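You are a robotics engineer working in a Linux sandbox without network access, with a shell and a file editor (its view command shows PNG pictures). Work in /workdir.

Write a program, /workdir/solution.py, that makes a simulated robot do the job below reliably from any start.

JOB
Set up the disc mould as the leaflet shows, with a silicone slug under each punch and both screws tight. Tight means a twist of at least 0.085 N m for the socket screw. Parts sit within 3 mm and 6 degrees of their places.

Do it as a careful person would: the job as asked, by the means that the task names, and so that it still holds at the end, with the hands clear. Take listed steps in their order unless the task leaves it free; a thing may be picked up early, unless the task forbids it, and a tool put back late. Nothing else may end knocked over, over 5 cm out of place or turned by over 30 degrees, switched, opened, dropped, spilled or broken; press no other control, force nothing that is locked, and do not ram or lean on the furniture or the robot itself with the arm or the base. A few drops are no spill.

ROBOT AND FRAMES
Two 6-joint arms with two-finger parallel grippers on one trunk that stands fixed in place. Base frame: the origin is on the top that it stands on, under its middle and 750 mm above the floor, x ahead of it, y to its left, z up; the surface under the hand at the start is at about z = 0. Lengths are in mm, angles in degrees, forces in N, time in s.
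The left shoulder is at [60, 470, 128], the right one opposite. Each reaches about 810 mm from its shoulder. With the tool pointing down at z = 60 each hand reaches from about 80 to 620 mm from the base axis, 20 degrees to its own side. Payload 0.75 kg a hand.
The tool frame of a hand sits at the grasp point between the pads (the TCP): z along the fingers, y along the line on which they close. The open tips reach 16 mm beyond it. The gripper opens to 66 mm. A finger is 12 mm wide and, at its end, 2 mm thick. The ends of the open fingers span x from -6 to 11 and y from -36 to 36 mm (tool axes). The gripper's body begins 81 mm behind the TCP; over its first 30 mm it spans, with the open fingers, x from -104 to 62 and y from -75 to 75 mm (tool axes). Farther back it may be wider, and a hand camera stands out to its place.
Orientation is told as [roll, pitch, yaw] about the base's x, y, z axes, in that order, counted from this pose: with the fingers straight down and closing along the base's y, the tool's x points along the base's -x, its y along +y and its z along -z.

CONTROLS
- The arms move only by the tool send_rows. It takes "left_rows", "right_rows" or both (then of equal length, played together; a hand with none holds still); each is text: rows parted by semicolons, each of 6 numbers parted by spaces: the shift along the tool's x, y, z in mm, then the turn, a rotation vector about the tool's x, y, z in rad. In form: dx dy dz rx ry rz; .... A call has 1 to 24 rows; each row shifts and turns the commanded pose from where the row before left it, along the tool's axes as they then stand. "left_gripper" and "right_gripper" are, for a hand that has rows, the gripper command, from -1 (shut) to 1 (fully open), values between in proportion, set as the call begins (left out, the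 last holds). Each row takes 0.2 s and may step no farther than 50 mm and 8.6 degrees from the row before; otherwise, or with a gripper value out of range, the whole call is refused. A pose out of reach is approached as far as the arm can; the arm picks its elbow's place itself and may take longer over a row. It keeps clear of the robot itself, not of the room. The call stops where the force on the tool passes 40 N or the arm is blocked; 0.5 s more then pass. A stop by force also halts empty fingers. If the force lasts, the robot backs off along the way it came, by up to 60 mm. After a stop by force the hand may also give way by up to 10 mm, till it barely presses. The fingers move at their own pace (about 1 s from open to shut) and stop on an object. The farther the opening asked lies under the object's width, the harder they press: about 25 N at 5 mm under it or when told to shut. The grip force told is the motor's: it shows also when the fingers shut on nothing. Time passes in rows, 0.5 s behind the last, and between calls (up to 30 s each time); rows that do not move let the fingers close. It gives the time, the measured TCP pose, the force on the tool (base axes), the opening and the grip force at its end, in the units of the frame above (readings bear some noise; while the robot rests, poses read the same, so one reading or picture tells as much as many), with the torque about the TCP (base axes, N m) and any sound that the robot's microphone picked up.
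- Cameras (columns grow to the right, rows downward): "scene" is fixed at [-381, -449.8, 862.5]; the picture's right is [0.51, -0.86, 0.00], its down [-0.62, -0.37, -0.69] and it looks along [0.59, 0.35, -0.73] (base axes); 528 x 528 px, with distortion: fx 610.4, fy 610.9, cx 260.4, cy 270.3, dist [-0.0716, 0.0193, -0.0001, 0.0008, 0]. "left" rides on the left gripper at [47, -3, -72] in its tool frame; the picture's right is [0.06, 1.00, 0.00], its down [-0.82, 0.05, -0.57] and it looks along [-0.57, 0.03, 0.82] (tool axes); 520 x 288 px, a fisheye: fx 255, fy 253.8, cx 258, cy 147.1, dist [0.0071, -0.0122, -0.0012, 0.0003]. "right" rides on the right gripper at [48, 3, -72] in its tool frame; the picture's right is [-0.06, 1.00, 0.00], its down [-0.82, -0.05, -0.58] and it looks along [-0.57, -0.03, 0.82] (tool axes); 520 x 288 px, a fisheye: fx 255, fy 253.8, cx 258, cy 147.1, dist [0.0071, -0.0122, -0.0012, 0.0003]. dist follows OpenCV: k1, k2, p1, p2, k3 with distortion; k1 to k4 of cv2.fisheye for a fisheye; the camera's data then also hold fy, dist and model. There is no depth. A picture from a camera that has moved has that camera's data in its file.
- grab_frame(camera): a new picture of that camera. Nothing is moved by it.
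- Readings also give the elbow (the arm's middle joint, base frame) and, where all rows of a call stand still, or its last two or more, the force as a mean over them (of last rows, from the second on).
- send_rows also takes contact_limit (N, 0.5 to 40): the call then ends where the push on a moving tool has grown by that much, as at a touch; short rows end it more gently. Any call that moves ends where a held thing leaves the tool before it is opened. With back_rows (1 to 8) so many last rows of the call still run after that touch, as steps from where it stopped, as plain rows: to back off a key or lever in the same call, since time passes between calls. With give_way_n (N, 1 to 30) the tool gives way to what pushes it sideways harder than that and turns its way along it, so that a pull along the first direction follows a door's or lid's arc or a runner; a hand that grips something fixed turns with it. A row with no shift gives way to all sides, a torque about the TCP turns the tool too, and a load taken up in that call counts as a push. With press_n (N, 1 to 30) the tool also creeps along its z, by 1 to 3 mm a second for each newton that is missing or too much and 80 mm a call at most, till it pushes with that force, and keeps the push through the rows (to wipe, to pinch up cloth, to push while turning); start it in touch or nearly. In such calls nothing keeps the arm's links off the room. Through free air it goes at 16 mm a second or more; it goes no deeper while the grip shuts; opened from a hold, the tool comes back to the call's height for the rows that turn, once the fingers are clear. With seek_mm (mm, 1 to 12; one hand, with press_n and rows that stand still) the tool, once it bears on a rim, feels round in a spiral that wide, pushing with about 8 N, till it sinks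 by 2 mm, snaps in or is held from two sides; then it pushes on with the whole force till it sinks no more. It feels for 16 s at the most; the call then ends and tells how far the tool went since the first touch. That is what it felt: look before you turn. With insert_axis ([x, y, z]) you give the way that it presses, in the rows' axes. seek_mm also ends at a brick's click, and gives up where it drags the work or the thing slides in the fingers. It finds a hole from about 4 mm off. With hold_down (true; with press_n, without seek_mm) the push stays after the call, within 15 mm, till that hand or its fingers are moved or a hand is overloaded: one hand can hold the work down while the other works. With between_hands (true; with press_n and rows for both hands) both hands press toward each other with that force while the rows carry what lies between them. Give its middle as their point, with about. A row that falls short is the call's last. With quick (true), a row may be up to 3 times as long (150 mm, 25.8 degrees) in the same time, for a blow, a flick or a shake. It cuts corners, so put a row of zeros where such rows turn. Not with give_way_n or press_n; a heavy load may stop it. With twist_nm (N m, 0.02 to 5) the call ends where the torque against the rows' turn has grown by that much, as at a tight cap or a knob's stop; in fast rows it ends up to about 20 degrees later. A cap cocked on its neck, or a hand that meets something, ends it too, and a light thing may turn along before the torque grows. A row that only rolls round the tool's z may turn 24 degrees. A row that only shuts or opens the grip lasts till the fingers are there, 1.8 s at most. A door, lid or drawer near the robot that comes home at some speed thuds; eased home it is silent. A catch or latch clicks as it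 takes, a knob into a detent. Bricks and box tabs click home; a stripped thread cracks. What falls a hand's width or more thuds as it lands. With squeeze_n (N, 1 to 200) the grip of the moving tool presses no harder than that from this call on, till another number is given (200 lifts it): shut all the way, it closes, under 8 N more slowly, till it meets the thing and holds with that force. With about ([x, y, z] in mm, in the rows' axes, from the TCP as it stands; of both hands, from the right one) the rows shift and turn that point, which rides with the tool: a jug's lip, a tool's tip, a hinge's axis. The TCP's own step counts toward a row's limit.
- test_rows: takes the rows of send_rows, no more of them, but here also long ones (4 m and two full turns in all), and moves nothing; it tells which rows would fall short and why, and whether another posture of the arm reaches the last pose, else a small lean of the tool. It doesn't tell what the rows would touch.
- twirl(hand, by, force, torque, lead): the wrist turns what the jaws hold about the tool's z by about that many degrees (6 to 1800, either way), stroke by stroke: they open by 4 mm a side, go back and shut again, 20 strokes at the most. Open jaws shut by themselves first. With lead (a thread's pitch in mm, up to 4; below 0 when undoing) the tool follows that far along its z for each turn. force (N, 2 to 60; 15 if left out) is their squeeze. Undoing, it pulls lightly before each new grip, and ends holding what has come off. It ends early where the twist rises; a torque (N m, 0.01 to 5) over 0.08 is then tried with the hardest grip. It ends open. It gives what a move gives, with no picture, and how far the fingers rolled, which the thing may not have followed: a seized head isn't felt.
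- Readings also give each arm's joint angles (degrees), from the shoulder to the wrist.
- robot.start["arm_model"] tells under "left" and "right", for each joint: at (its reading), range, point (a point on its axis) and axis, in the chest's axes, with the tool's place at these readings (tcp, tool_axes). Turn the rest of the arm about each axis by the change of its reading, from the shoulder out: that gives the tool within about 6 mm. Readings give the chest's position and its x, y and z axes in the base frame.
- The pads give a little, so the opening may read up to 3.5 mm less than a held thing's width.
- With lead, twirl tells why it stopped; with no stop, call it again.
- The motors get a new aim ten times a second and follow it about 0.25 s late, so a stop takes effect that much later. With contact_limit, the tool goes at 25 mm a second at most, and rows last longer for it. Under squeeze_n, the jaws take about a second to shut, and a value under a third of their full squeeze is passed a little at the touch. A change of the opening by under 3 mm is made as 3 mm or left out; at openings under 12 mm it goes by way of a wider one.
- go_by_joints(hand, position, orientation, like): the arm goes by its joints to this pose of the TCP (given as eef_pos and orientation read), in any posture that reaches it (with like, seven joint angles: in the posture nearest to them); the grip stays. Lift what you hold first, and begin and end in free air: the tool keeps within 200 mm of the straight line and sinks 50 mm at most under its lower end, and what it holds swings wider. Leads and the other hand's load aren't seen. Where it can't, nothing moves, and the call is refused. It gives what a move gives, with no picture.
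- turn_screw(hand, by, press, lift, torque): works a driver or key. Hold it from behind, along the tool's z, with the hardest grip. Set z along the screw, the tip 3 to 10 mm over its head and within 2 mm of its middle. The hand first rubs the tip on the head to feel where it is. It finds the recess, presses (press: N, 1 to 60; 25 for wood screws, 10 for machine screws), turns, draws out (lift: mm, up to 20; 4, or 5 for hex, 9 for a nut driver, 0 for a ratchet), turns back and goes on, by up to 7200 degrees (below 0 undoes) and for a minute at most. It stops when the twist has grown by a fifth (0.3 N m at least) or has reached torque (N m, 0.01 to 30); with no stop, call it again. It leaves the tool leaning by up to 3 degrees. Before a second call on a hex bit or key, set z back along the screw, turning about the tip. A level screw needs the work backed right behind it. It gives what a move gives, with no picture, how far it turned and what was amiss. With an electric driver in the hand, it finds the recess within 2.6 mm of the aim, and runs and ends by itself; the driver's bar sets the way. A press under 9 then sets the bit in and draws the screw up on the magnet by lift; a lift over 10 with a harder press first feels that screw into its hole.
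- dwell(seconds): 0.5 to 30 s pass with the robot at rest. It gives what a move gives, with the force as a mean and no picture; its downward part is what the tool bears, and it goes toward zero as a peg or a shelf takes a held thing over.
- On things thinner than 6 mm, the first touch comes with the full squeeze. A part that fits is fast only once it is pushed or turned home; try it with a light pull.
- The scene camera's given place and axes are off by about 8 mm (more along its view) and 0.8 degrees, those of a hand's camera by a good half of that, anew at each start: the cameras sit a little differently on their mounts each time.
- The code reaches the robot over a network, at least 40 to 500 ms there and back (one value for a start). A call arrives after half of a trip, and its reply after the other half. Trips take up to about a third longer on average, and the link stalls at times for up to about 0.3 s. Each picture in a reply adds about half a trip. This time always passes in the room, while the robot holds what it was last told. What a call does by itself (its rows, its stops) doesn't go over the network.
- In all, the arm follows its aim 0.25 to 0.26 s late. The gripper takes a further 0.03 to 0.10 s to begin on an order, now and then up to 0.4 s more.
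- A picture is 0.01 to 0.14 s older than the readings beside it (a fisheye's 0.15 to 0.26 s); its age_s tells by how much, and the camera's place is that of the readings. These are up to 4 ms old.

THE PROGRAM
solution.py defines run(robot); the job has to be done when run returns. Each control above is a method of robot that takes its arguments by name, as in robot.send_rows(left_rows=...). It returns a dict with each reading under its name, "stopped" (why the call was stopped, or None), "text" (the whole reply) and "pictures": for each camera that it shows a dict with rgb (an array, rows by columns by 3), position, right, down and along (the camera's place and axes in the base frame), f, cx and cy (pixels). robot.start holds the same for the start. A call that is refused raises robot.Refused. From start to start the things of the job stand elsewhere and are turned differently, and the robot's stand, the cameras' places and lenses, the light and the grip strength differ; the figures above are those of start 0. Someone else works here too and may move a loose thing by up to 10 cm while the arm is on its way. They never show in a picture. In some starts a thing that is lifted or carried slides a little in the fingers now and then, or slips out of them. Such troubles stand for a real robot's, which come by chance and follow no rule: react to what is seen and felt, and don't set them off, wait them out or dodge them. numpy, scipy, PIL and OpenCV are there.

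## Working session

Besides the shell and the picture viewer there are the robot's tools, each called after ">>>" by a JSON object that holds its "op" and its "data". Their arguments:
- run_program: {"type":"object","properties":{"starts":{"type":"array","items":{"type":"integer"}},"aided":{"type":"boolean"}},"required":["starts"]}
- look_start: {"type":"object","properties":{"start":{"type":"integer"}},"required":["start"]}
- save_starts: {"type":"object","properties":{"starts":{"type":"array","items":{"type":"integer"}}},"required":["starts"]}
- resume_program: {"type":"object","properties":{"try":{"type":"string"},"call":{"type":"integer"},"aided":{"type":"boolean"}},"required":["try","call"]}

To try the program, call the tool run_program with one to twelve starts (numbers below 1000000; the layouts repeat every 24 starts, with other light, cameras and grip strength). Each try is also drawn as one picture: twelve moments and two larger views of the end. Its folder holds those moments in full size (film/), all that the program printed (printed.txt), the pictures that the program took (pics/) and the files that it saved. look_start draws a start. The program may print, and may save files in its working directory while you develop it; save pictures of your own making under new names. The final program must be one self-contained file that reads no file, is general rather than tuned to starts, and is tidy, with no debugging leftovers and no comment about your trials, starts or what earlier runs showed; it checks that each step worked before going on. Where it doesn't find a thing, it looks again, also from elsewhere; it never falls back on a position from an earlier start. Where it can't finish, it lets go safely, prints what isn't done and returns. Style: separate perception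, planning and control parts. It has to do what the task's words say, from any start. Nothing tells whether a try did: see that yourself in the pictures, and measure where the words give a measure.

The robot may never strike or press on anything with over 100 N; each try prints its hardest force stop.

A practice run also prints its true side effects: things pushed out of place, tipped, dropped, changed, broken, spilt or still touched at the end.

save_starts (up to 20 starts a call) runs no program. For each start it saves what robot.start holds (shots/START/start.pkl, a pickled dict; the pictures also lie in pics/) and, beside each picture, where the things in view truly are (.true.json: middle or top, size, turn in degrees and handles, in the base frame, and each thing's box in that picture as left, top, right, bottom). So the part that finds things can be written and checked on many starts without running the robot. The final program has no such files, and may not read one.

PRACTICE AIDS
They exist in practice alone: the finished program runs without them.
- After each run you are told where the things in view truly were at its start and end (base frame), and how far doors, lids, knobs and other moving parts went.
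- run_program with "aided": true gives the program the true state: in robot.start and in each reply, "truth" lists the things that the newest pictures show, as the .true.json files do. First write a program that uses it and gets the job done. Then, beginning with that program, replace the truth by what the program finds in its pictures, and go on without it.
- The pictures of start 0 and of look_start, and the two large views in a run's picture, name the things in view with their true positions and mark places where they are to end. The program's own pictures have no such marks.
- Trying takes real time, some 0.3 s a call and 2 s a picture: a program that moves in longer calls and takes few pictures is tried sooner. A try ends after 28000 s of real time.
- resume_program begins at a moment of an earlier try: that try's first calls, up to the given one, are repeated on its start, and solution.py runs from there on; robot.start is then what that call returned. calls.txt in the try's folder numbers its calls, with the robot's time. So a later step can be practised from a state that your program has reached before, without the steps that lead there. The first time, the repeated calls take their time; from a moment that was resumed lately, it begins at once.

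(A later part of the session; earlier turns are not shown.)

```bash
cd /workdir; cat dev/e25.py; cat dev/devlib.py; cat tmp/as.py; ls runs/041_start101 | head -50
```

```text
# forced drops (dev experiment): exercise the recovery. Screws are not turned here.
SAVED=set();PLAN={};RNG=None;NOTE=[]
def checkpoint(job,step,trouble):
    robot=job.hands.of['left'].robot;k=leaflet_steps().index(step);robot.tag='%d %s'%(k,step)
    if not trouble:
        name='state%d_%d.pkl'%(k,robot.n);save_state(job,robot,name)
        if k not in SAVED and k%4==1: finish(job,robot)
        SAVED.add(k)
    if trouble and 'suit its seat' not in str(trouble): NOTE.append('%d:%s'%(k,str(trouble).replace('the ','')[:22]))
def finish(job,robot): dump(robot,cal=(job.bench.calibration.errors,job.bench.calibration.mounts),B=job.bench.mould and job.bench.mould.pose)
_travel=Hands.travel
def travel(self,tool,obstacles=()):
    hand=self.at_work
    k=int(hand.robot.tag.split()[0] or 0)
    if hand.held and k in PLAN:
        PLAN.pop(k);held=hand.held;sh=held.shape;B=self.bench;sp=Space(hand.side,B.things(),held.width+10);best=(99,None);want=RNG.uniform(1,9)
        for _ in range(1500):
            tilt={SLUG:50,INSERT:50}.get(sh,32);yaw=RNG.choice([0,180])+RNG.normal(0,30)
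            P=B.mould.pose@resting(sh,(RNG.uniform(-70,70),RNG.choice([-1,1])*RNG.uniform(36,62),0),yaw,tilt)@flat_pose(0,0,RNG.choice([0,180,90,270,45,135,225,315]))
            P=shifted(P,UP*2.5);gap=gaps_to(B.things()+list(MAST),carry(P,sh.skin())).min()
            if gap>1 and abs(gap-want)<best[0] and BOLSTER.distance(carry(inv(B.mould.pose)@P,sh.skin())).min()<16 and np.isfinite(strain(sp,raised(P@inv(held.pose),(0,10,25,50)))): best=(abs(gap-want),P,gap)
        if best[1] is None: note('NO WALL PLACE');return _travel(self,tool,obstacles)
        T=best[1]@inv(held.pose);_travel(self,shifted(T,UP*50));hand.slide(T,8)
        note('FORCED DROP',sh.name,best[2],carry(hand.tool,held.place))
        hand.set_opening(held.width+10);hand.rise(50);hand.set_opening(0)
        raise Trouble('DROP')
    _travel(self,tool,obstacles)
Hands.travel=travel
def run(robot):
    global RNG
    import traceback
    robot=Spy(robot);job=Job(robot);S=leaflet_steps();robot.tag='0'
    RNG=np.random.default_rng(int(abs(robot.start['right_eef_pos'][0]*100+robot.start['left_eef_pos'][1]*10)))
    ks=lambda sh:[k for k,s in enumerate(S) if s.action=='set in' and s.seat.shape is sh]
    PLAN[ks(SCREW)[0]]=PLAN[ks(SCREW)[1]]=0;PLAN[RNG.choice(ks(PUNCH))]=RNG.choice([0,30])
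    PLAN[RNG.choice(ks(PILLAR)+ks(PILLAR)+ks(THERMOMETER))]=0;PLAN[RNG.choice(ks(INSERT))]=PLAN[RNG.choice(ks(SLUG))]=45
    job.done|={s for s in S if s.action in('start','tighten') or (s.seat and s.seat.shape is PRESS_PLATE)};job.ATTEMPTS=8
    try:
        while job.open_steps:
            try: job.work()
            except Trouble as e:
                note('END',e);NOTE.append('END');st=job.open_steps[0]
                job.stand_down();job.done.add(st);job.fitter.was_at_seat=False
                if st.seat is None or st.seat.shape in(INSERT,RETAINER): break
                if st.seat.shape is SLUG: job.done|={s for s in S if s.seat and s.seat.shape is PUNCH and s.seat.place==st.seat.place}
        job.stand_down()
    except Exception: note(traceback.format_exc());NOTE.append('CRASH '+robot.tag)
    finally: finish(job,robot);print(' '.join(NOTE)[:400])


# ---- dev only ----
import pickle
np.set_printoptions(precision=2,suppress=True,linewidth=200)
LOG=[];TXT=[]
def note(*a): TXT.append('%4d '%(LOG[-1]['n'] if LOG else 0)+' '.join(str(x) for x in a))
class Spy:
    def __init__(s,robot): s._r=robot;s.start=robot.start;s.Refused=robot.Refused;s.last=robot.start;s.n=0;s.tag=''
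    def __getattr__(s,name):
        f=getattr(s._r,name)
        def g(**k):
            r=f(**k);s.n+=1
            if name=='grab_frame': LOG.append(dict(kind='pic',n=s.n,tag=s.tag,h=k['camera'],r=s.last,pic=r['pictures'][k['camera']],truth=r.get('truth')))
            else:
                rr={a:b for a,b in r.items() if a!='pictures'};LOG.append(dict(kind=name,n=s.n,k=k,r=rr,tag=s.tag))
                if name!='test_rows': s.last=rr
            return r
        return g
def dump(robot,**extra):
    pickle.dump(dict(log=LOG,start=robot.start,**extra),open('log.pkl','wb'));open('notes.txt','w').write('\n'.join(TXT)+'\n')
def tpose(t): return flat_pose(t['centre'][0],t['centre'][1],t['yaw'],t['foot_top_z'][0])
def nominal_mount(start,h):
    p=start['pictures'][h];return inv(read_pose(start,h))@pose(p['position'],Rotation.from_matrix(np.c_[p['right'],p['down'],p['along']]).as_matrix())
DEG=np.array([1,1,1,57.3,57.3,57.3])
NAMES={'cavity insert':INSERT,'retainer plate':RETAINER,'press plate':PRESS_PLATE,'brass punch':PUNCH,'silicone slug':SLUG,'socket screw':SCREW,'guide pillar':PILLAR,'stem thermometer':THERMOMETER,'mould bolster':BOLSTER}
def true_of(seat,bench):
    T=next((e['truth'] for e in LOG[::-1] if e['kind']=='pic'),None) or [];p=carry(bench.mould.pose,(*seat.place,0))
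    return [(t['foot_top_z'],t['tilt'],t['yaw']) for t in T if NAMES.get(t['name']) is seat.shape and norm(t['centre'][:2]-p[:2])<17]
def _fixed():
    d={k:v for k,v in globals().items() if isinstance(v,(Round,Block))}
    d.update({'seat%d'%k:m for k,m in enumerate(SEATS)});return d
CLASSES=lambda:{k:v for k,v in globals().items() if isinstance(v,type) and v.__module__==__name__}
def save_state(F,robot,name):
    ids={id(v):k for k,v in {**_fixed(),**CLASSES()}.items()};ids[id(robot)]='robot'
    class P(pickle.Pickler):
        def persistent_id(s,o): return ids.get(id(o))
    with open(name,'wb') as f:P(f).dump(F)
def load_state(robot,name):
    d={**_fixed(),**CLASSES(),'robot':robot}
    class U(pickle.Unpickler):
        def persistent_load(s,k): return d[k]
    return U(open(name,'rb')).load()
def true_play():
    T={t['name']:t for t in next((e['truth'] for e in LOG[::-1] if e['kind']=='pic'),None) or []}
    if 'mould bolster' in T and 'press plate' in T: return carry(inv(tpose(T['mould bolster'])),T['press plate']['centre'])[:2]+(12,0)
# usage: as.py RUN state a b shape x y : find_astray on logged pictures
import sys,types,pickle,numpy as np,os
os.system('cd /workdir; cat src/[0-8]*.py dev/devlib.py > /tmp/m.py')
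M=types.ModuleType('solution');sys.modules['solution']=M;exec(compile(open('/tmp/m.py').read(),'/tmp/m.py','exec'),M.__dict__)
globals().update({k:v for k,v in M.__dict__.items() if not k.startswith('__')})
def setup(run,state,a,b):
    d=pickle.load(open('/workdir/runs/%s/log.pkl'%run,'rb'));job=load_state(None,'/workdir/runs/%s/state%d.pkl'%(run,state));cal=job.bench.calibration;P=[]
    for e in d['log']:
        if e['kind']=='pic' and a<=e['n']<=b:
            h=e['h'];p=Picture(e['pic'],h,cal.arms[h].joints(read_pose(e['r'],h)),e['r'][h+'_finger_gap']);p.mask_fingers(cal.mount(h));p.raw=e['pic']['rgb'];p.truth=e['truth'];P.append(p)
    return job,P
calls.txt
film
film.png
log.pkl
notes.txt
pics
printed.txt
solution.py
state0_0.pkl
state11_514.pkl
state12_546.pkl
state12_569.pkl
state13_621.pkl
state14_654.pkl
state15_689.pkl
state16_740.pkl
state16_764.pkl
state16_820.pkl
state17_856.pkl
state18_1142.pkl
state18_1156.pkl
state18_1302.pkl
state18_1473.pkl
state18_898.pkl
state18_921.pkl
state18_943.pkl
state18_966.pkl
state1_104.pkl
state1_82.pkl
state20_1489.pkl
state2_160.pkl
state3_197.pkl
state4_231.pkl
state5_273.pkl
state5_298.pkl
state7_377.pkl
state7_405.pkl
state7_448.pkl
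state7_462.pkl
```

```bash
cd /workdir; ls runs/041_start81/state* runs/040_start81 runs/040_start81/pics | head -40; sed -n '/^ 4[5-9]/,/^ 52/p' runs/041_start101/notes.txt | grep -v 'gap .* miss' | head -60
```

```text
runs/041_start81/state0_0.pkl
runs/041_start81/state11_445.pkl
runs/041_start81/state11_466.pkl
runs/041_start81/state12_517.pkl
runs/041_start81/state13_555.pkl
runs/041_start81/state13_580.pkl
runs/041_start81/state14_615.pkl
runs/041_start81/state15_650.pkl
runs/041_start81/state15_672.pkl
runs/041_start81/state16_727.pkl
runs/041_start81/state17_760.pkl
runs/041_start81/state18_802.pkl
runs/041_start81/state18_825.pkl
runs/041_start81/state1_82.pkl
runs/041_start81/state20_890.pkl
runs/041_start81/state2_120.pkl
runs/041_start81/state3_159.pkl
runs/041_start81/state3_182.pkl
runs/041_start81/state3_229.pkl
runs/041_start81/state3_256.pkl
runs/041_start81/state4_293.pkl
runs/041_start81/state5_333.pkl
runs/041_start81/state5_358.pkl
runs/041_start81/state7_427.pkl
runs/041_start81/state7_429.pkl
runs/041_start81/state7_431.pkl
runs/041_start81/state7_433.pkl
runs/041_start81/state7_435.pkl
runs/041_start81/state7_437.pkl
runs/041_start81/state7_439.pkl
runs/041_start81/state7_441.pkl

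runs/040_start81:
calls.txt
film
film.png
pics
printed.txt
solution.py

 455   shut 8.7 33.0 [-0.04  0.29 -0.77]
 457   held 0.77 0.59 [ 1.07 -0.16  0.27  0.08 -1.06  0.18] slid 0.78 [ 0.67 -0.2   1.13  0.16 -1.52  0.58] 8.7 
 460   held 0.68 0.57 [-0.51 -0.02 -0.18  0.05  1.48  0.09] slid 0.90 [ 0.01  0.01  6.56 -0.01 16.67 -0.04] 8.7 ADOPT
 460   group bolster 0.72 0.18 [-0.24  0.76  0.82  0.56  0.03 -0.32]
 460   target 0.93 0.17 [ 0.17 -0.97  0.04]
 460 TROUBLE Trouble the screw has turned in the fingers 
 460 == set in the screw at (56.0, 13.0) recover
 462 == set in the screw at (56.0, 13.0) 
 463   held 0.91 0.55 [-0.02  0.    0.03  0.01  0.7   0.01] slid 0.93 [-0.33  0.03  0.54 -0.03  2.03  0.01] 8.7 
 466   held 0.81 0.55 [-0.15 -0.01  0.    0.01  0.69 -0.  ] slid 0.85 [-0.39 -0.04  0.35  0.08  1.84  0.03] 8.7 
 466   group bolster 0.77 0.37 [0.08 0.07 0.31 0.73 0.24 0.17]
 466   target 0.91 0.21 [ 0.12 -0.76 -0.05]
 468   held 0.81 0.58 [-0.13 -0.03  0.01  0.02  0.72 -0.  ] slid 0.84 [-0.35 -0.05  0.3   0.06  1.73 -0.  ] 8.7 
 468   group bolster 0.77 0.33 [-0.    1.39  0.2   0.34 -0.03 -0.02]
 468   target 0.92 0.18 [ 0.15 -0.93  0.  ]
 468   peck (0, 0) [ 0.55  1.85  9.7   0.52 -0.33  0.2 ]
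 477      sunk 9.6 lag 4.8 12.7
 478      sunk 8.7 lag 3.1 11.1
 480      sunk 7.8 lag 5.2 15.0
 482      sunk 5.9 lag 5.4 15.7
 491      centred [-0.17  0.34  6.98]
 496      sunk 3.3 lag 4.7 10.7
 506      centred [-0.47 -0.83  1.65]
 510      sunk -1.6 lag 3.0 7.5
 510   sunk to 22.4
 511   unmoved 0.25 0.58 [-0.09 -0.05 -0.04  0.03 -0.17 -0.  ]
 514 == set in the slug at (-48.0, 0.0) 
 514  take slug right 0 0 16.6 34.6 look [ 244.13 -276.34    0.  ] 0
 518   spare slug 0.88 1.00 [ 0.3  -1.66  0.03 -0.01 -0.04 -0.  ]
 520   spare slug 0.90 1.00 [ 0.24 -0.14  0.04  0.03 -0.04 -0.  ]
```

```bash
cd /workdir; for s in 101 103 104 105 108; do echo == $s; grep -E 'TROUBLE|unmoved|sunk to|== set in the screw|FORCED' runs/041_start$s/notes.txt | awk '$1>230 && $1<620' | cut -c1-150; done
```

```text
== 101
 269   sunk to 27.5
 273 == set in the screw at (-80.0, -13.0) 
 292 FORCED DROP screw 4.04639124874501 [ 174.91 -128.4     2.9 ]
 295 TROUBLE Trouble DROP 
 295 == set in the screw at (-80.0, -13.0) recover
 298 == set in the screw at (-80.0, -13.0) 
 373   sunk to 25.9
 374   unmoved 0.49 0.25 [0.09 0.08 0.1  0.06 0.16 0.01]
 377 == set in the screw at (56.0, 13.0) 
 394 TROUBLE Askew this grasp of the screw does not suit its seat 
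 394 == set in the screw at (56.0, 13.0) recover
 399 FORCED DROP screw 9.470330465064364 [162.33 -54.56   3.94]
 402 TROUBLE Trouble DROP 
 402 == set in the screw at (56.0, 13.0) recover
 405 == set in the screw at (56.0, 13.0) 
 434 TROUBLE Askew this grasp of the screw does not suit its seat 
 434 == set in the screw at (56.0, 13.0) recover
 448 == set in the screw at (56.0, 13.0) 
 460 TROUBLE Trouble the screw has turned in the fingers 
 460 == set in the screw at (56.0, 13.0) recover
 462 == set in the screw at (56.0, 13.0) 
 510   sunk to 22.4
 511   unmoved 0.25 0.58 [-0.09 -0.05 -0.04  0.03 -0.17 -0.  ]
 542   sunk to 43.6
 563 FORCED DROP slug 6.6582683487050645 [ 166.35 -128.75    7.38]
 566 TROUBLE Trouble DROP 
 617   sunk to 43.2
== 103
 240 TROUBLE Askew this grasp of the insert does not suit its seat 
 289   sunk to 9.8
 333   sunk to 27.0
 337 == set in the screw at (-80.0, -13.0) 
 355 FORCED DROP screw 3.628307372710111 [ 162.59 -125.29    3.13]
 358 TROUBLE Trouble DROP 
 358 == set in the screw at (-80.0, -13.0) recover
 361 == set in the screw at (-80.0, -13.0) 
 422   sunk to 26.5
 423   unmoved 0.62 0.28 [ 0.95 -0.05  0.17 -0.06 -0.55 -0.01]
 426 == set in the screw at (56.0, 13.0) 
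 446 FORCED DROP screw 4.721867967490169 [107.26 -38.33   3.28]
 449 TROUBLE Trouble DROP 
 449 == set in the screw at (56.0, 13.0) recover
 452 == set in the screw at (56.0, 13.0) 
 484 TROUBLE Askew this grasp of the screw does not suit its seat 
 484 == set in the screw at (56.0, 13.0) recover
 497 == set in the screw at (56.0, 13.0) 
 553   sunk to 28.4
 554   unmoved 0.66 0.52 [-0.72 -0.15 -0.32  0.05  1.46  0.02]
 596   sunk to 44.4
== 104
 276   sunk to 28.0
 280 == set in the screw at (-80.0, -13.0) 
 300 FORCED DROP screw 4.604628685596353 [121.36  79.71   3.09]
 303 TROUBLE Trouble DROP 
 303 == set in the screw at (-80.0, -13.0) recover
 306 == set in the screw at (-80.0, -13.0) 
 330 TROUBLE Absent the screw is not where it was 
 330 == set in the screw at (-80.0, -13.0) recover
 332 == set in the screw at (-80.0, -13.0) 
 450   sunk to 25.5
 451   unmoved 0.31 0.25 [-0.33 -0.02  0.01 -0.02  0.12 -0.  ]
 454 == set in the screw at (56.0, 13.0) 
 469 TROUBLE Askew this grasp of the screw does not suit its seat 
 469 == set in the screw at (56.0, 13.0) recover
 484 == set in the screw at (56.0, 13.0) 
 504 TROUBLE Trouble the screw has turned in the fingers 
 504 == set in the screw at (56.0, 13.0) recover
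 506 == set in the screw at (56.0, 13.0) 
 585   sunk to 23.0
 586   unmoved 0.50 0.44 [ 0.16  0.02 -0.11  0.01 -0.83  0.02]
 618   sunk to 44.2
== 105
 240   sunk to 10.0
 280   sunk to 28.2
 284 == set in the screw at (-80.0, -13.0) 
 303 FORCED DROP screw 3.5904081082406094 [117.18 -68.05   4.07]
 306 TROUBLE Trouble DROP 
 306 == set in the screw at (-80.0, -13.0) recover
 309 == set in the screw at (-80.0, -13.0) 
 382   sunk to 27.6
 383   unmoved 0.72 0.25 [-0.11 -0.   -0.03  0.04 -1.02  0.01]
 386 == set in the screw at (56.0, 13.0) 
 401 TROUBLE Askew this grasp of the screw does not suit its seat 
 401 == set in the screw at (56.0, 13.0) recover
 415 == set in the screw at (56.0, 13.0) 
 481   sunk to 29.6
 482   unmoved 0.88 0.38 [1.   0.03 0.31 0.03 0.08 0.03]
 500 FORCED DROP slug 6.042994011198914 [219.38 -72.5    7.21]
 503 TROUBLE Trouble DROP 
 555   sunk to 43.8
 588   sunk to 44.9
 604 TROUBLE Askew this grasp of the slug does not suit its seat 
== 108
 267   sunk to 10.1
 305   sunk to 27.1
 309 == set in the screw at (-80.0, -13.0) 
 331 FORCED DROP screw 6.217800159493038 [ 163.35 -101.12    3.36]
 334 TROUBLE Trouble DROP 
 334 == set in the screw at (-80.0, -13.0) recover
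 337 == set in the screw at (-80.0, -13.0) 
 422   sunk to 27.3
 423   unmoved 0.57 0.28 [-0.17 -0.04 -0.04  0.02  0.69 -0.  ]
 426 == set in the screw at (56.0, 13.0) 
 439 TROUBLE Askew this grasp of the screw does not suit its seat 
 439 == set in the screw at (56.0, 13.0) recover
 452 == set in the screw at (56.0, 13.0) 
 470 TROUBLE Trouble the screw has turned in the fingers 
 470 == set in the screw at (56.0, 13.0) recover
 472 == set in the screw at (56.0, 13.0) 
 494   sunk to 23.0
 495   unmoved 0.43 0.50 [ 0.3   0.07  0.05 -0.03  0.14 -0.  ]
 502 TROUBLE Absent the slug is not where it was 
 537 FORCED DROP slug 4.705329352977856 [177.68 -55.4    9.04]
 540 TROUBLE Trouble DROP 
 590   sunk to 44.2
```

```bash
cd /workdir; cat tmp/mont.py; python tmp/mont.py 041_start101 448-511 3
```

```text
import sys,glob,cv2,numpy as np
run=sys.argv[1];a,b=map(int,sys.argv[2].split('-'));cols=int(sys.argv[3]) if len(sys.argv)>3 else 3
fs=[f for f in sorted(glob.glob('/workdir/runs/%s/pics/*.png'%run),key=lambda f:int(f.split('/')[-1].split('_')[0])) if a<=int(f.split('/')[-1].split('_')[0])<=b and 'scene' not in f]
ims=[]
for f in fs:
    im=cv2.imread(f);cv2.putText(im,f.split('/')[-1][:-4],(5,18),0,0.6,(0,255,255),2);ims.append(im)
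while len(ims)%cols: ims.append(0*ims[0])
cv2.imwrite('/workdir/tmp/v.png',np.vstack([np.hstack(ims[k:k+cols]) for k in range(0,len(ims),cols)]));print(len(fs))
10
```

View /workdir/tmp/v.png

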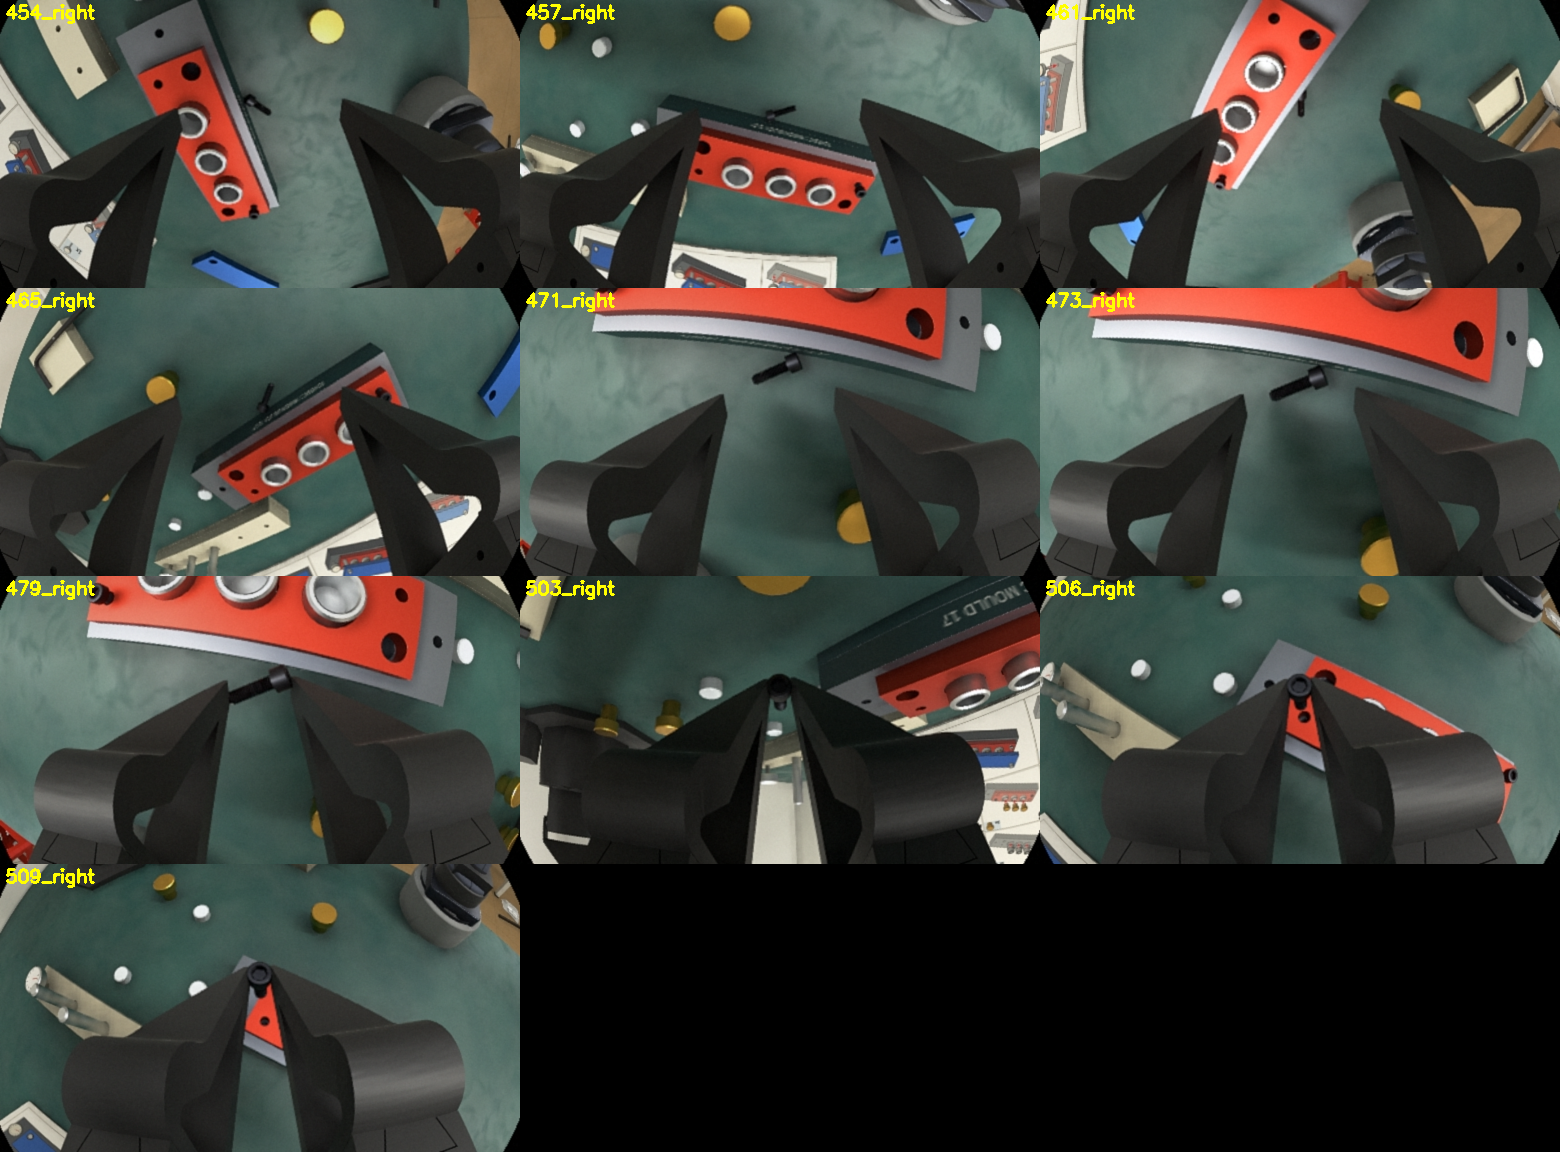

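```bash
cd /workdir; cat > tmp/ml.py <<'E'
# usage: ml.py RUN:a-b[,RUN:a-b] [cols] [zoom] : montage of logged pictures
import sys,pickle,cv2,numpy as np
cols=int(sys.argv[2]) if len(sys.argv)>2 else 3; zoom=len(sys.argv)>3
ims=[]
for spec in sys.argv[1].split(','):
    run,r=spec.split(':');a,b=map(int,r.split('-'))
    d=pickle.load(open('/workdir/runs/%s/log.pkl'%run,'rb'))
    for e in d['log']:
        if e['kind']=='pic' and a<=e['n']<=b:
            im=cv2.cvtColor(np.asarray(e['pic']['rgb'],np.uint8),cv2.COLOR_RGB2BGR)
            if zoom: im=cv2.resize((255*(im[60:170,205:315]/255.)**0.6).astype(np.uint8),None,fx=3,fy=3,interpolation=cv2.INTER_CUBIC)
            cv2.putText(im,'%s %d'%(run[-3:],e['n']),(5,18),0,0.6,(0,255,255),2);ims.append(im)
while len(ims)%cols: ims.append(0*ims[0])
cv2.imwrite('/workdir/tmp/v.png',np.vstack([np.hstack(ims[k:k+cols]) for k in range(0,len(ims),cols)]));print(len(ims))
E
python tmp/ml.py 041_start101:456-511,041_start104:500-586,041_start108:466-495 6 z
```

```text
24
```

View /workdir/tmp/v.png

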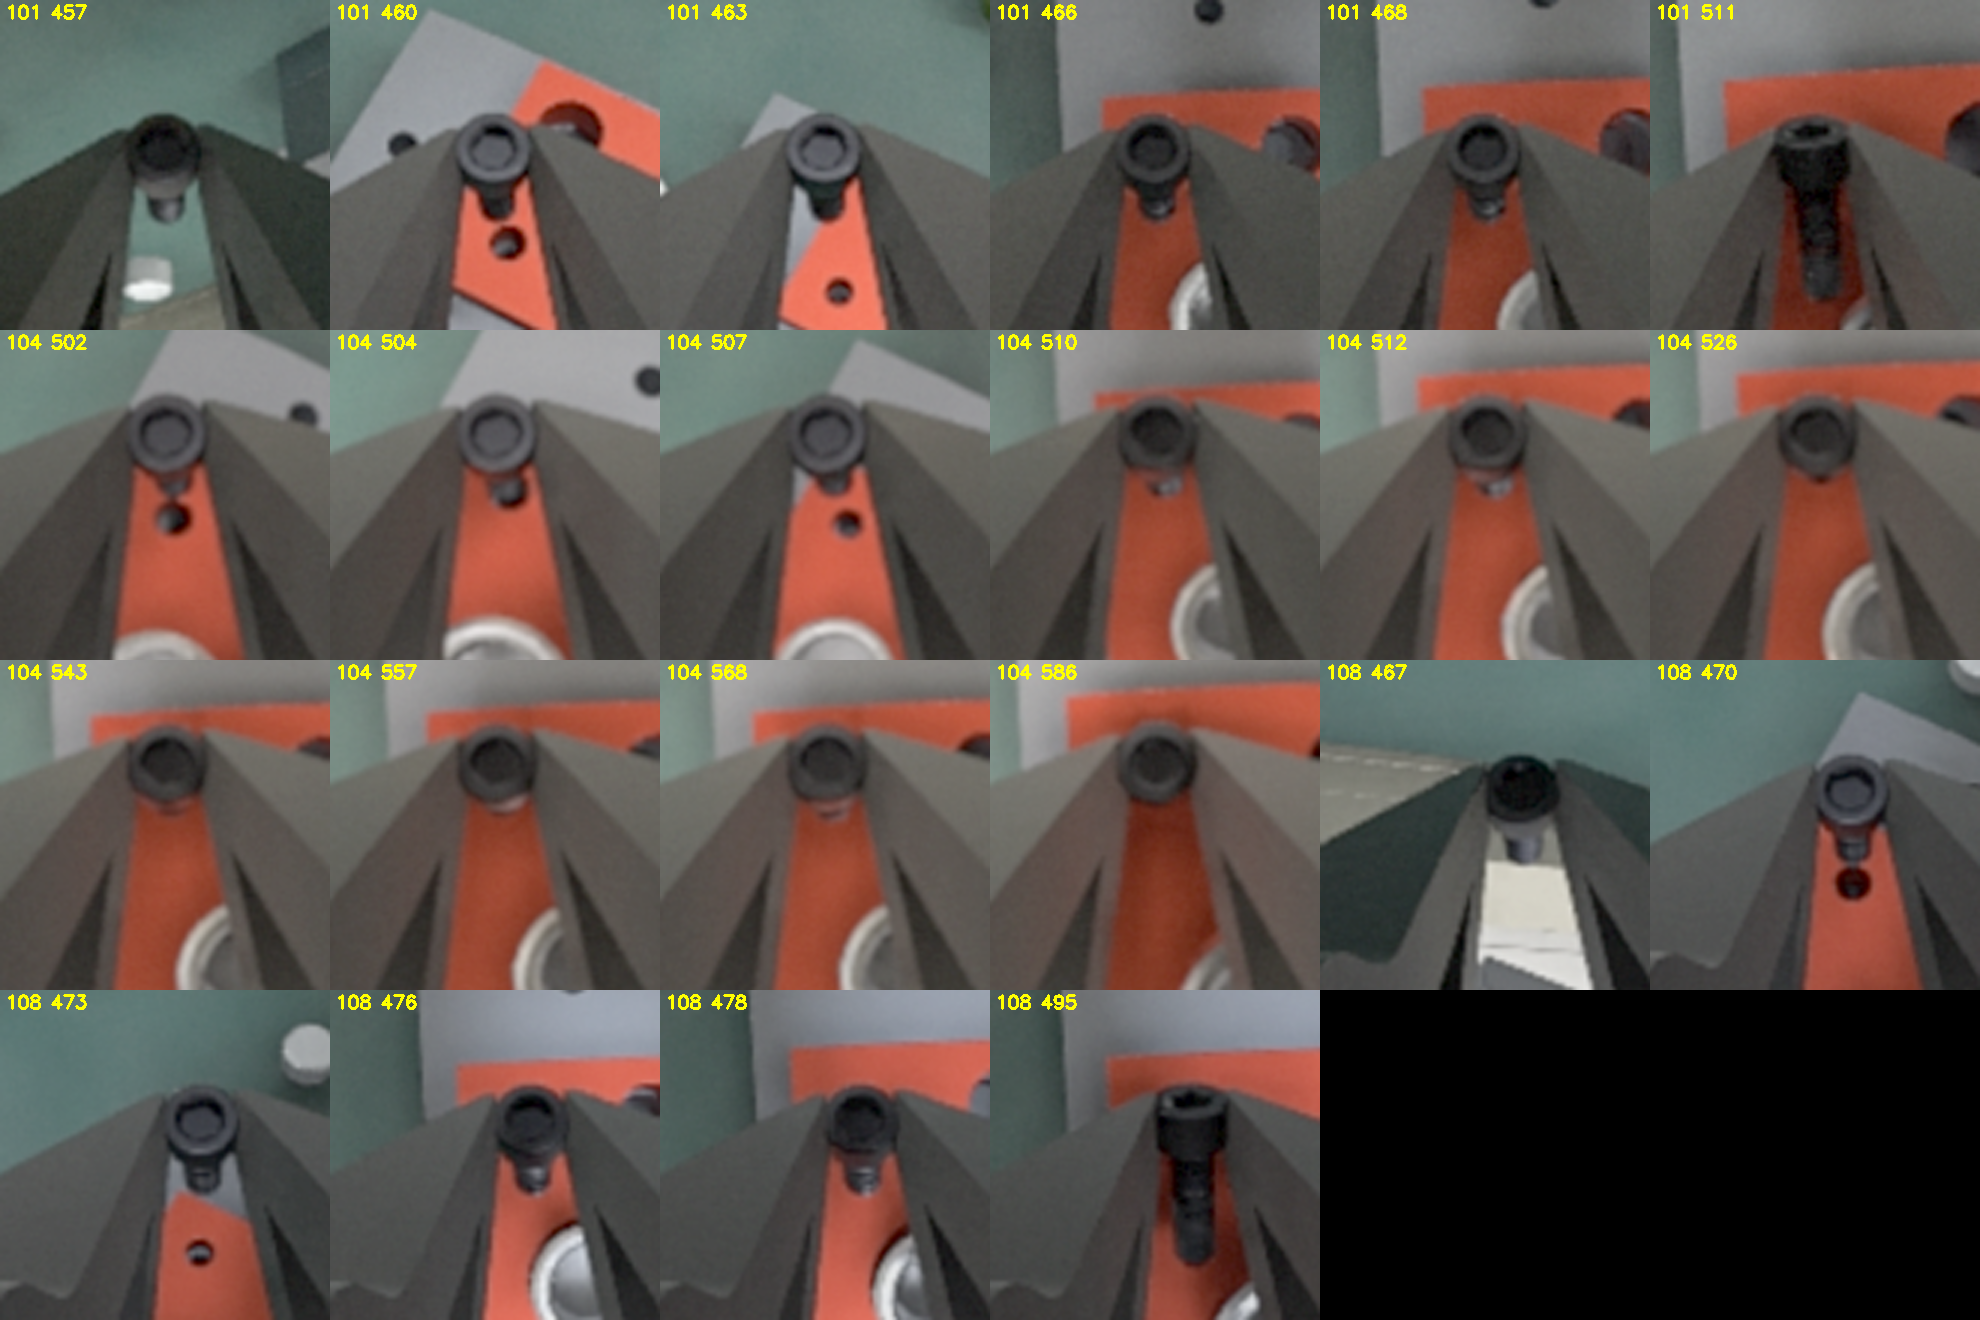

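```bash
cd /workdir; cat src/20_picture.py | sed -n 1,201p; python - <<'E'
import pickle
d=pickle.load(open('/workdir/runs/041_start101/log.pkl','rb'))
for e in d['log']:
    if e['kind']=='pic' and 450<=e['n']<=511:
        print(e['n'],[ (t['centre'],t['tilt'],t['yaw'],t['foot_top_z']) for t in e['truth'] if 'screw' in t['name']])
print([t for t in e0['truth'] if 'screw' in t['name']] if (e0:=[e for e in d['log'] if e['kind']=='pic' and e['n']==460][0]) else 0)
E
```

```text
# ======================================================================================================
# Perception: pictures, and shapes fitted to their edges
# ======================================================================================================

class Picture:
    """A picture of a hand camera, with the arm's joints and the fingers' opening at that moment."""

    def __init__(self, data, side, joints, opening):
        self.side, self.joints, self.opening = side, joints, opening
        self.focal = np.array([data["f"], data["fy"]])
        self.centre = np.array([data["cx"], data["cy"]])
        self.distortion = np.asarray(data["dist"], float)
        self.rgb = cv2.GaussianBlur(np.asarray(data["rgb"], np.float32), (0, 0), 0.7)
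        rows, columns = self.rgb.shape[:2]
        self.lens = np.zeros((rows, columns), np.uint8)
        cv2.circle(self.lens, (columns // 2, rows // 2), columns // 2 - 4, 1, -1)
        self.lens[:3] = self.lens[-3:] = 0
        self.clear = self.lens

    def bend(self, angle):
        k, square = self.distortion, angle ** 2
        return 1 + square * (k[0] + square * (k[1] + square * (k[2] + square * k[3])))

    def project(self, points):
        out = np.hypot(points[..., 0], points[..., 1]) + 1e-9
        angle = np.minimum(np.arctan2(out, points[..., 2]), 1.6)
        return self.centre + self.focal * points[..., :2] * (angle * self.bend(angle) / out)[..., None]

    def rays(self, pixels):
        flat = (pixels - self.centre) / self.focal
        bent = norm(flat, axis=-1, keepdims=True) + 1e-9
        angle = bent
        for _ in range(5):
            angle = bent / self.bend(angle)
        return np.concatenate([flat / bent * np.sin(angle), np.cos(angle)], axis=-1)

    def mask_fingers(self, tool_camera):
        covered = np.zeros_like(self.lens)
        rows, columns = covered.shape
        for outline, edge in zip(Fingers(self.opening).outlines(), (-40, columns + 40)):
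            pixels = self.project(carry(inv(tool_camera), outline))
            knuckle = pixels[0, 1] - 14
            pixels = np.r_[pixels, [(edge, rows + 100), (edge, knuckle), (pixels[0, 0], knuckle)]]
            cv2.fillPoly(covered, [np.round(pixels).astype(np.int32)], 1)
        self.clear = self.lens * (cv2.dilate(covered, np.ones((5, 5))) == 0)

    def shows(self, pixels):
        column, row = np.round(pixels[..., 0]).astype(int), np.round(pixels[..., 1]).astype(int)
        rows, columns = self.clear.shape
        return self.clear[np.clip(row, 0, rows - 1), np.clip(column, 0, columns - 1)] > 0

    def sample(self, pixels, image=None):
        """Values at pixels, which come as rows of points."""
        pixels = np.asarray(pixels, np.float32)
        return cv2.remap(self.rgb if image is None else image, pixels[..., 0], pixels[..., 1], cv2.INTER_CUBIC,
                         borderMode=cv2.BORDER_REPLICATE)

    def edges_across(self, pixels, normals, reach, keep=3):
        """Offsets along the normals, and strengths (0 to 1), of the strongest edges near each pixel."""
        offsets = np.arange(-np.ceil(reach) - 1, np.ceil(reach) + 1.01, 0.5)
        tangents = normals[:, ::-1] * (1, -1)
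        profile = np.mean([self.sample((pixels + side * tangents)[:, None] + offsets[:, None] * normals[:, None])
                           for side in (-1, 0, 1)], axis=0)
        slope = norm(profile[:, 2:] - profile[:, :-2], axis=2)
        before, here, after = slope[:, :-2], slope[:, 1:-1], slope[:, 2:]
        peaks = np.where((here > before) & (here >= after), here, 0)
        within = np.clip(0.5 * (before - after) / np.minimum(before - 2 * here + after, -1e-6), -0.5, 0.5)
        best = np.argsort(-peaks, axis=1)[:, :keep]
        strength = np.take_along_axis(peaks, best, 1) ** 2
        return offsets[2:-2][best] + 0.5 * np.take_along_axis(within, best, 1), strength / (strength + 7.0 ** 2)


@dataclass
class Fit:
    """A part's pose, how well its edges match and what share of them is seen.

    The information is that of a small step in the part's own frame.
    """
    pose: np.ndarray
    score: float = 0.0
    seen: float = 0.0
    information: np.ndarray = field(default_factory=lambda: np.zeros((6, 6)))
    points: int = 0

    @property
    def support(self):
        """How many more edge points match than would by chance."""
        return self.points * (self.score - 0.45)


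def spread(shift, degrees):
    """The covariance of a small step, from standard deviations."""
    return np.diag(np.r_[np.broadcast_to(shift, 3), np.radians(np.broadcast_to(degrees, 3))] ** 2)


def adjoint(a_b):
    """Maps a small step in frame b to the same motion as a step in frame a."""
    rotation = a_b[:3, :3]
    return np.block([[rotation, np.cross(a_b[:3, 3], rotation.T).T], [np.zeros((3, 3)), rotation]])


def spread_in(a_b, covariance):
    """A covariance given in frame b, seen in frame a."""
    return adjoint(a_b) @ covariance @ adjoint(a_b).T


def pixels_and_normals(picture, camera_part, points, tangents):
    pixels = picture.project(carry(camera_part, points))
    along = picture.project(carry(camera_part, points + 0.1 * tangents)) - pixels
    return pixels, along[:, ::-1] * (1, -1) / (norm(along, axis=1, keepdims=True) + 1e-12)


def visible_edges(picture, shape, camera_part, blockers):
    """The shape's edge points that the picture shows, their pixels and normals, and their share of all its edges."""
    points, tangents = shape.edges(inv(camera_part)[:3, 3])
    pixels, normals = pixels_and_normals(picture, camera_part, points, tangents)
    seen = picture.shows(pixels) & ~hidden_by(blockers, carry(camera_part, points), np.zeros(3))
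    return points[seen], pixels[seen], normals[seen], seen.sum() / max(len(seen), 1)


COARSE = (7.0, 5.0, 3.5, 2.2, 1.4, 1.0, 0.8)
FINE = (3.0, 2.0, 1.3, 0.9, 0.8)


@dataclass
class View:
    """A picture with its camera's pose in some frame. Blockers are things in the camera's frame that hide edges."""
    picture: Picture
    camera: np.ndarray
    blockers: list


class Edges:
    """The edges that a view shows within about a width, in pixels, of those of a shape at a pose."""

    NUDGES = np.array([0.01] * 3 + [1e-4] * 3)

    def __init__(self, view, shape, at, width):
        self.picture, self.frame, self.width = view.picture, inv(view.camera), width
        edges = visible_edges(self.picture, shape, self.frame @ at, view.blockers)
        self.points, self.pixels, self.normals, self.seen = edges
        self.usable = len(self.points) >= 10
        if self.usable:
            self.offsets, self.strength = self.picture.edges_across(self.pixels, self.normals, max(3.0, 2 * width))
            self.slopes = np.stack([self.slide(at @ step_pose(step)) for step in np.diag(self.NUDGES)], 1) / self.NUDGES

    def slide(self, at):
        return ((self.picture.project(carry(self.frame @ at, self.points)) - self.pixels) * self.normals).sum(1)

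    def pull(self, at):
        """The information and the pull that these edges have on a step from this pose."""
        misses = self.offsets - self.slide(at)[:, None]
        weights = self.strength * np.exp(-0.5 * (misses / self.width) ** 2)
        weights /= (weights.sum(1, keepdims=True) + 0.15) * (1.5 * self.width) ** 2
        return self.slopes.T @ (self.slopes * weights.sum(1)[:, None]), self.slopes.T @ (weights * misses).sum(1)

    def matches(self, at):
        return (self.strength * np.exp(-0.5 * (self.offsets - self.slide(at)[:, None]) ** 2)).max(1)


def fit_views(views, shape, guess, covariance, widths=FINE, start=None):
    """Moves a shape from its guessed pose until its edges lie on those of the views, searching ever more narrowly.

    The covariance tells how far the guess may be off.
    """
    current, prior = guess if start is None else start, inv(covariance)
    for width in widths:
        found = [edges for edges in (Edges(view, shape, current, width) for view in views) if edges.usable]
        if not found:
            return Fit(current)
        for _ in range(3):
            information, pull = map(sum, zip(*(edges.pull(current) for edges in found)))
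            pull = pull - prior @ step_of(inv(guess) @ current)
            current = current @ step_pose(np.linalg.solve(information + prior, pull))
    matches = np.hstack([edges.matches(current) for edges in found])
    return Fit(current, matches.mean(), sum(edges.seen for edges in found), information, len(matches))


def fit_shape(picture, shape, guess, covariance, widths=FINE, blockers=(), start=None):
    """A fit to one picture, in its camera's frame."""
    return fit_views([View(picture, pose(), blockers)], shape, guess, covariance, widths, start)


def fit_around(picture, shape, guess, covariance, offsets, widths=FINE, blockers=()):
    """The best fit among those that start from these offsets of the guess, given in the part's frame."""
    fits = [fit_shape(picture, shape, guess, covariance, widths, blockers, guess @ offset) for offset in offsets]
    return max(fits, key=lambda fit: fit.score * min(fit.seen, 0.5))


def star(radius, count=6):
    """No shift, and shifts of this length in all level directions."""
    return [pose()] + [pose(shift) for shift in ring(0, 0, 0, radius, count)[0]]


def fit_resting(picture, camera, thing, covariance, offsets, widths, blockers, shape=None):
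    """Fits a thing of the base frame. Covariance and offsets are given in level axes at its middle."""
    level = inv(thing.pose) @ pose(thing.middle)
    return fit_around(picture, shape or thing.shape, inv(camera) @ thing.pose, spread_in(level, covariance),
                      [level @ offset @ inv(level) for offset in offsets], widths, blockers)
457 [([200.0, 13.0, 39.0], 0, -74.0, [26.0, 52.0])]
460 [([200.0, 13.0, 39.0], 0, -74.0, [26.0, 52.0])]
463 [([200.0, 13.0, 39.0], 0, -74.0, [26.0, 52.0])]
466 [([200.0, 13.0, 39.0], 0, -74.0, [26.0, 52.0])]
468 [([200.0, 13.0, 39.0], 0, -74.0, [26.0, 52.0])]
511 [([200.0, 14.0, 39.0], 0, -74.0, [26.0, 52.0])]
[{'name': 'socket screw', 'centre': [200.0, 13.0, 39.0], 'size': [10.0, 10.0, 26.0], 'yaw': -74.0, 'tilt': 0, 'foot_top_z': [26.0, 52.0]}]
```

```bash
cd /workdir; for s in 101 104 108 103 105; do echo == $s; grep -E 'take screw|held|shut|peck|sunk to|put down' runs/041_start$s/notes.txt | awk '$1>400 && $1<590' | cut -c1-190 | tail -14; done
```

```text
== 101
 460   held 0.68 0.57 [-0.51 -0.02 -0.18  0.05  1.48  0.09] slid 0.90 [ 0.01  0.01  6.56 -0.01 16.67 -0.04] 8.7 ADOPT
 463   held 0.91 0.55 [-0.02  0.    0.03  0.01  0.7   0.01] slid 0.93 [-0.33  0.03  0.54 -0.03  2.03  0.01] 8.7 
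 466   held 0.81 0.55 [-0.15 -0.01  0.    0.01  0.69 -0.  ] slid 0.85 [-0.39 -0.04  0.35  0.08  1.84  0.03] 8.7 
 468   held 0.81 0.58 [-0.13 -0.03  0.01  0.02  0.72 -0.  ] slid 0.84 [-0.35 -0.05  0.3   0.06  1.73 -0.  ] 8.7 
 468   peck (0, 0) [ 0.55  1.85  9.7   0.52 -0.33  0.2 ]
 510   sunk to 22.4
 526   shut 14.6 33.7 [0.53 0.36 0.15]
 528   held 0.78 0.55 [-0.32 -0.03 -0.16  0.04 -0.48 -0.  ] slid 0.80 [-0.07 -0.04 -0.73  0.15 -0.76 -0.01] 14.6 
 531   held 0.79 0.55 [-0.34 -0.05 -0.08 -0.04 -0.88 -0.01] slid 0.79 [-0.43 -0.05  0.04 -0.18 -1.6  -0.02] 14.6 
 533   held 0.77 0.55 [-0.3  -0.04 -0.11 -0.05 -0.83 -0.  ] slid 0.79 [-0.24 -0.05 -0.3  -0.15 -1.33 -0.02] 14.6 
 533   peck (0, 0) [-0.13  0.97  9.78  0.35 -0.19  0.07]
 542   sunk to 43.6
 558   shut 14.3 32.7 [-0.67 -0.07 -0.2 ]
 560   held 0.81 0.45 [-0.42 -0.05 -0.11 -0.    0.12  0.  ] slid 0.83 [-0.72 -0.03 -0.08 -0.31  8.72  0.  ] 14.3 
== 104
 504   held 0.74 0.62 [-0.18 -0.08 -0.08 -0.01 -0.38 -0.01] slid 0.90 [ 0.23 -0.16  2.54  0.06 12.91  0.14] 8.8 ADOPT
 507   held 0.87 0.65 [ 0.05 -0.03  0.04  0.03  0.51  0.01] slid 0.82 [  0.23   0.09  -2.55  -1.06 -12.41  -1.13] 8.8 
 510   held 0.52 0.65 [-0.2  -0.19 -0.06  0.03  0.43 -0.03] slid 0.68 [-1.83 -0.05  0.26 -0.01  1.   -0.06] 8.8 
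 512   held 0.66 0.65 [-0.06 -0.18 -0.01  0.05  0.32 -0.01] slid 0.78 [-1.8  -0.01 -0.03 -0.12  0.62 -0.15] 8.8 
 512   peck (0, 0) [ 0.66  0.73 10.09  0.44 -0.08 -0.07]
 526   held 0.47 0.48 [-0.3   0.06 -0.2  -0.03 -0.85 -0.01] slid 0.70 [ 0.64  0.18 -3.6   0.01 -6.7   0.16] 8.5 
 526   peck (0, 0) [-1.12  1.79  7.52  1.3   0.31  0.07]
 543   held 0.71 0.45 [-0.24  0.05 -0.14 -0.01 -0.12  0.01] slid 0.59 [-3.09  0.05  4.81  0.11  4.73  0.16] 8.5 
 543   peck [0.85 0.85] [-0.55 -0.39  7.41 -1.02 -0.07  0.03]
 557   held 0.77 0.45 [-0.23 -0.02 -0.15  0.02 -0.02  0.01] slid 0.81 [ 0.56 -0.04 -1.96  0.12  0.59  0.11] 8.5 
 557   peck [-0.85  0.85] [ 0.6  -0.18  6.55 -0.32  0.02  0.09]
 568   held 0.72 0.45 [-0.15  0.1  -0.12  0.03 -0.39  0.05] slid 0.57 [-2.53  0.08  2.29 -0.1  -0.15 -0.04] 8.5 
 568   peck [-0.85 -0.85] [-0.12 -0.03  6.72  0.15  0.1  -0.01]
 585   sunk to 23.0
== 108
 467   held 0.78 0.65 [ 0.05 -0.    0.09 -0.18  0.78 -0.3 ] slid 0.85 [-0.72  0.06  5.04 -0.03 18.02 -0.08] 8.8 
 470   held 0.77 0.63 [ 0.05  0.17 -0.04 -0.36  0.45 -0.64] slid 0.88 [-0.77  0.08  5.2   0.01 17.78  0.01] 8.8 ADOPT
 473   held 0.85 0.61 [-0.03  0.05  0.03 -0.04  0.8  -0.02] slid 0.87 [-0.22  0.05  0.33 -0.12  2.01 -0.09] 8.8 
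 476   held 0.43 0.55 [-0.01  0.    0.1   0.01  0.52  0.01] slid 0.56 [-1.04  0.13  2.3  -0.14  4.04 -0.04] 8.8 ADOPT
 478   held 0.63 0.60 [-0.18 -0.08 -0.09  0.03 -0.05 -0.01] slid 0.68 [ 0.35 -0.1  -1.33  0.08  0.32 -0.03] 8.8 
 478   peck (0, 0) [ 1.6   1.75  8.51  0.16 -0.29 -0.17]
 494   sunk to 23.0
 532   shut 14.6 25.4 [2.11 1.33 0.27]
 534   held 0.83 0.55 [ 0.06  0.04  0.23 -0.05  0.2   0.02] slid 0.85 [-0.33  0.05  1.2  -0.24  0.53  0.08] 14.6 
 571   shut 14.6 25.0 [ 0.61 -0.4  -0.47]
 573   held 0.73 0.53 [-0.29 -0.13 -0.01 -0.09 -0.72 -0.01] slid 0.77 [-1.   -0.03  0.97  0.4   7.96 -0.01] 14.6 
 576   held 0.69 0.53 [-0.26  0.01  0.03  0.03 -1.21  0.  ] slid 0.87 [-1.16  0.05  1.35  0.34  8.4   0.01] 14.7 
 578   held 0.72 0.51 [-0.25  0.1   0.06  0.13 -0.63  0.01] slid 0.84 [-1.06  0.13  1.28  0.4   8.62  0.04] 14.7 
 578   peck (0, 0) [-0.62  2.05 10.6  -0.24 -0.04 -0.07]
== 103
 497  take screw right -32 180 9.3 27.3 look [ 190.81 -166.07    2.48] 83
 509   shut 8.6 27.2 [0.67 0.82 0.56]
 511   held 0.79 0.53 [-0.14  0.15 -0.03 -0.02 -0.27  0.03] slid 0.70 [-1.53 -0.05 -1.25  0.04  1.67  0.  ] 8.6 
 515   held 0.80 0.52 [0.06 0.05 0.   0.1  1.04 0.11] slid 0.79 [ 0.08  0.33 -0.47 -0.4  -0.89 -0.26] 8.6 
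 517   held 0.81 0.51 [-0.14  0.11 -0.03 -0.03 -0.35  0.01] slid 0.82 [ 0.33  0.27 -0.82  0.18  1.89  0.49] 8.6 
 517   peck (0, 0) [ 1.01  2.2  10.32  1.53 -0.3  -0.01]
 553   sunk to 28.4
 567   shut 14.6 26.9 [ 0.02  0.1  -0.04]
 569   held 0.74 0.53 [-0.17 -0.11  0.06 -0.07 -0.19 -0.  ] slid 0.83 [-1.02 -0.02  1.18  0.79  7.98 -0.03] 14.6 
 572   held 0.84 0.53 [-0.11 -0.13 -0.07  0.03 -0.09 -0.  ] slid 0.87 [-0.74 -0.22  0.54 -0.68  8.67 -0.01] 14.6 
 574   held 0.85 0.53 [-0.14 -0.11  0.   -0.06 -0.36 -0.  ] slid 0.86 [-0.23 -0.15  0.16 -0.19 -0.67 -0.01] 14.6 
 574   peck (0, 0) [ 0.23  0.85  9.03  0.41 -0.02 -0.04]
 586   held 0.87 0.51 [-0.13 -0.09 -0.04  0.03 -0.45 -0.  ] slid 0.88 [-0.11 -0.11 -0.08  0.21 -0.62 -0.01] 14.3 
 586   peck (0, 0) [-0.57 -1.07  8.92 -0.11 -0.12  0.45]
== 105
 495   shut 14.3 32.9 [0.17 0.04 0.1 ]
 497   held 0.86 0.51 [-0.47  0.06  0.09 -0.02  0.33  0.  ] slid 0.89 [-0.99  0.07  1.07 -0.25  0.3   0.01] 14.3 
 534   shut 14.3 33.1 [ 0.23 -0.35  0.16]
 536   held 0.86 0.51 [-0.28  0.06  0.22 -0.04  0.41 -0.  ] slid 0.79 [  1.56   0.38  -0.45   1.05 -21.89  -0.05] 14.3 
 539   held 0.84 0.51 [-0.19  0.05  0.17  0.    0.45 -0.  ] slid 0.91 [-0.93  0.    1.51 -0.04  0.02 -0.  ] 14.3 
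 541   held 0.87 0.51 [-0.29  0.03  0.21 -0.04  0.19 -0.  ] slid 0.87 [-1.24 -0.09  1.41 -0.06  8.82  0.02] 14.3 
 541   peck (0, 0) [ 0.94  1.04  9.5   0.29 -0.1   0.03]
 555   sunk to 43.8
 572   shut 14.3 33.5 [0.53 1.25 0.49]
 574   held 0.91 0.50 [ 0.01  0.05  0.14 -0.05 -0.45 -0.02] slid 0.91 [-0.45  0.04  1.08 -0.17 -0.66 -0.07] 14.3 
 577   held 0.71 0.50 [ 0.04 -0.03  0.13  0.03 -0.4   0.01] slid 0.77 [-1.78 -0.14  2.94  0.31  8.87  0.14] 14.3 
 579   held 0.79 0.50 [ 0.05  0.04  0.09 -0.05 -0.39 -0.01] slid 0.80 [-0.2   0.02  0.57 -0.18 -0.69 -0.06] 14.3 
 579   peck (0, 0) [ 1.26  2.    8.93  0.11  0.01 -0.18]
 588   sunk to 44.9
```

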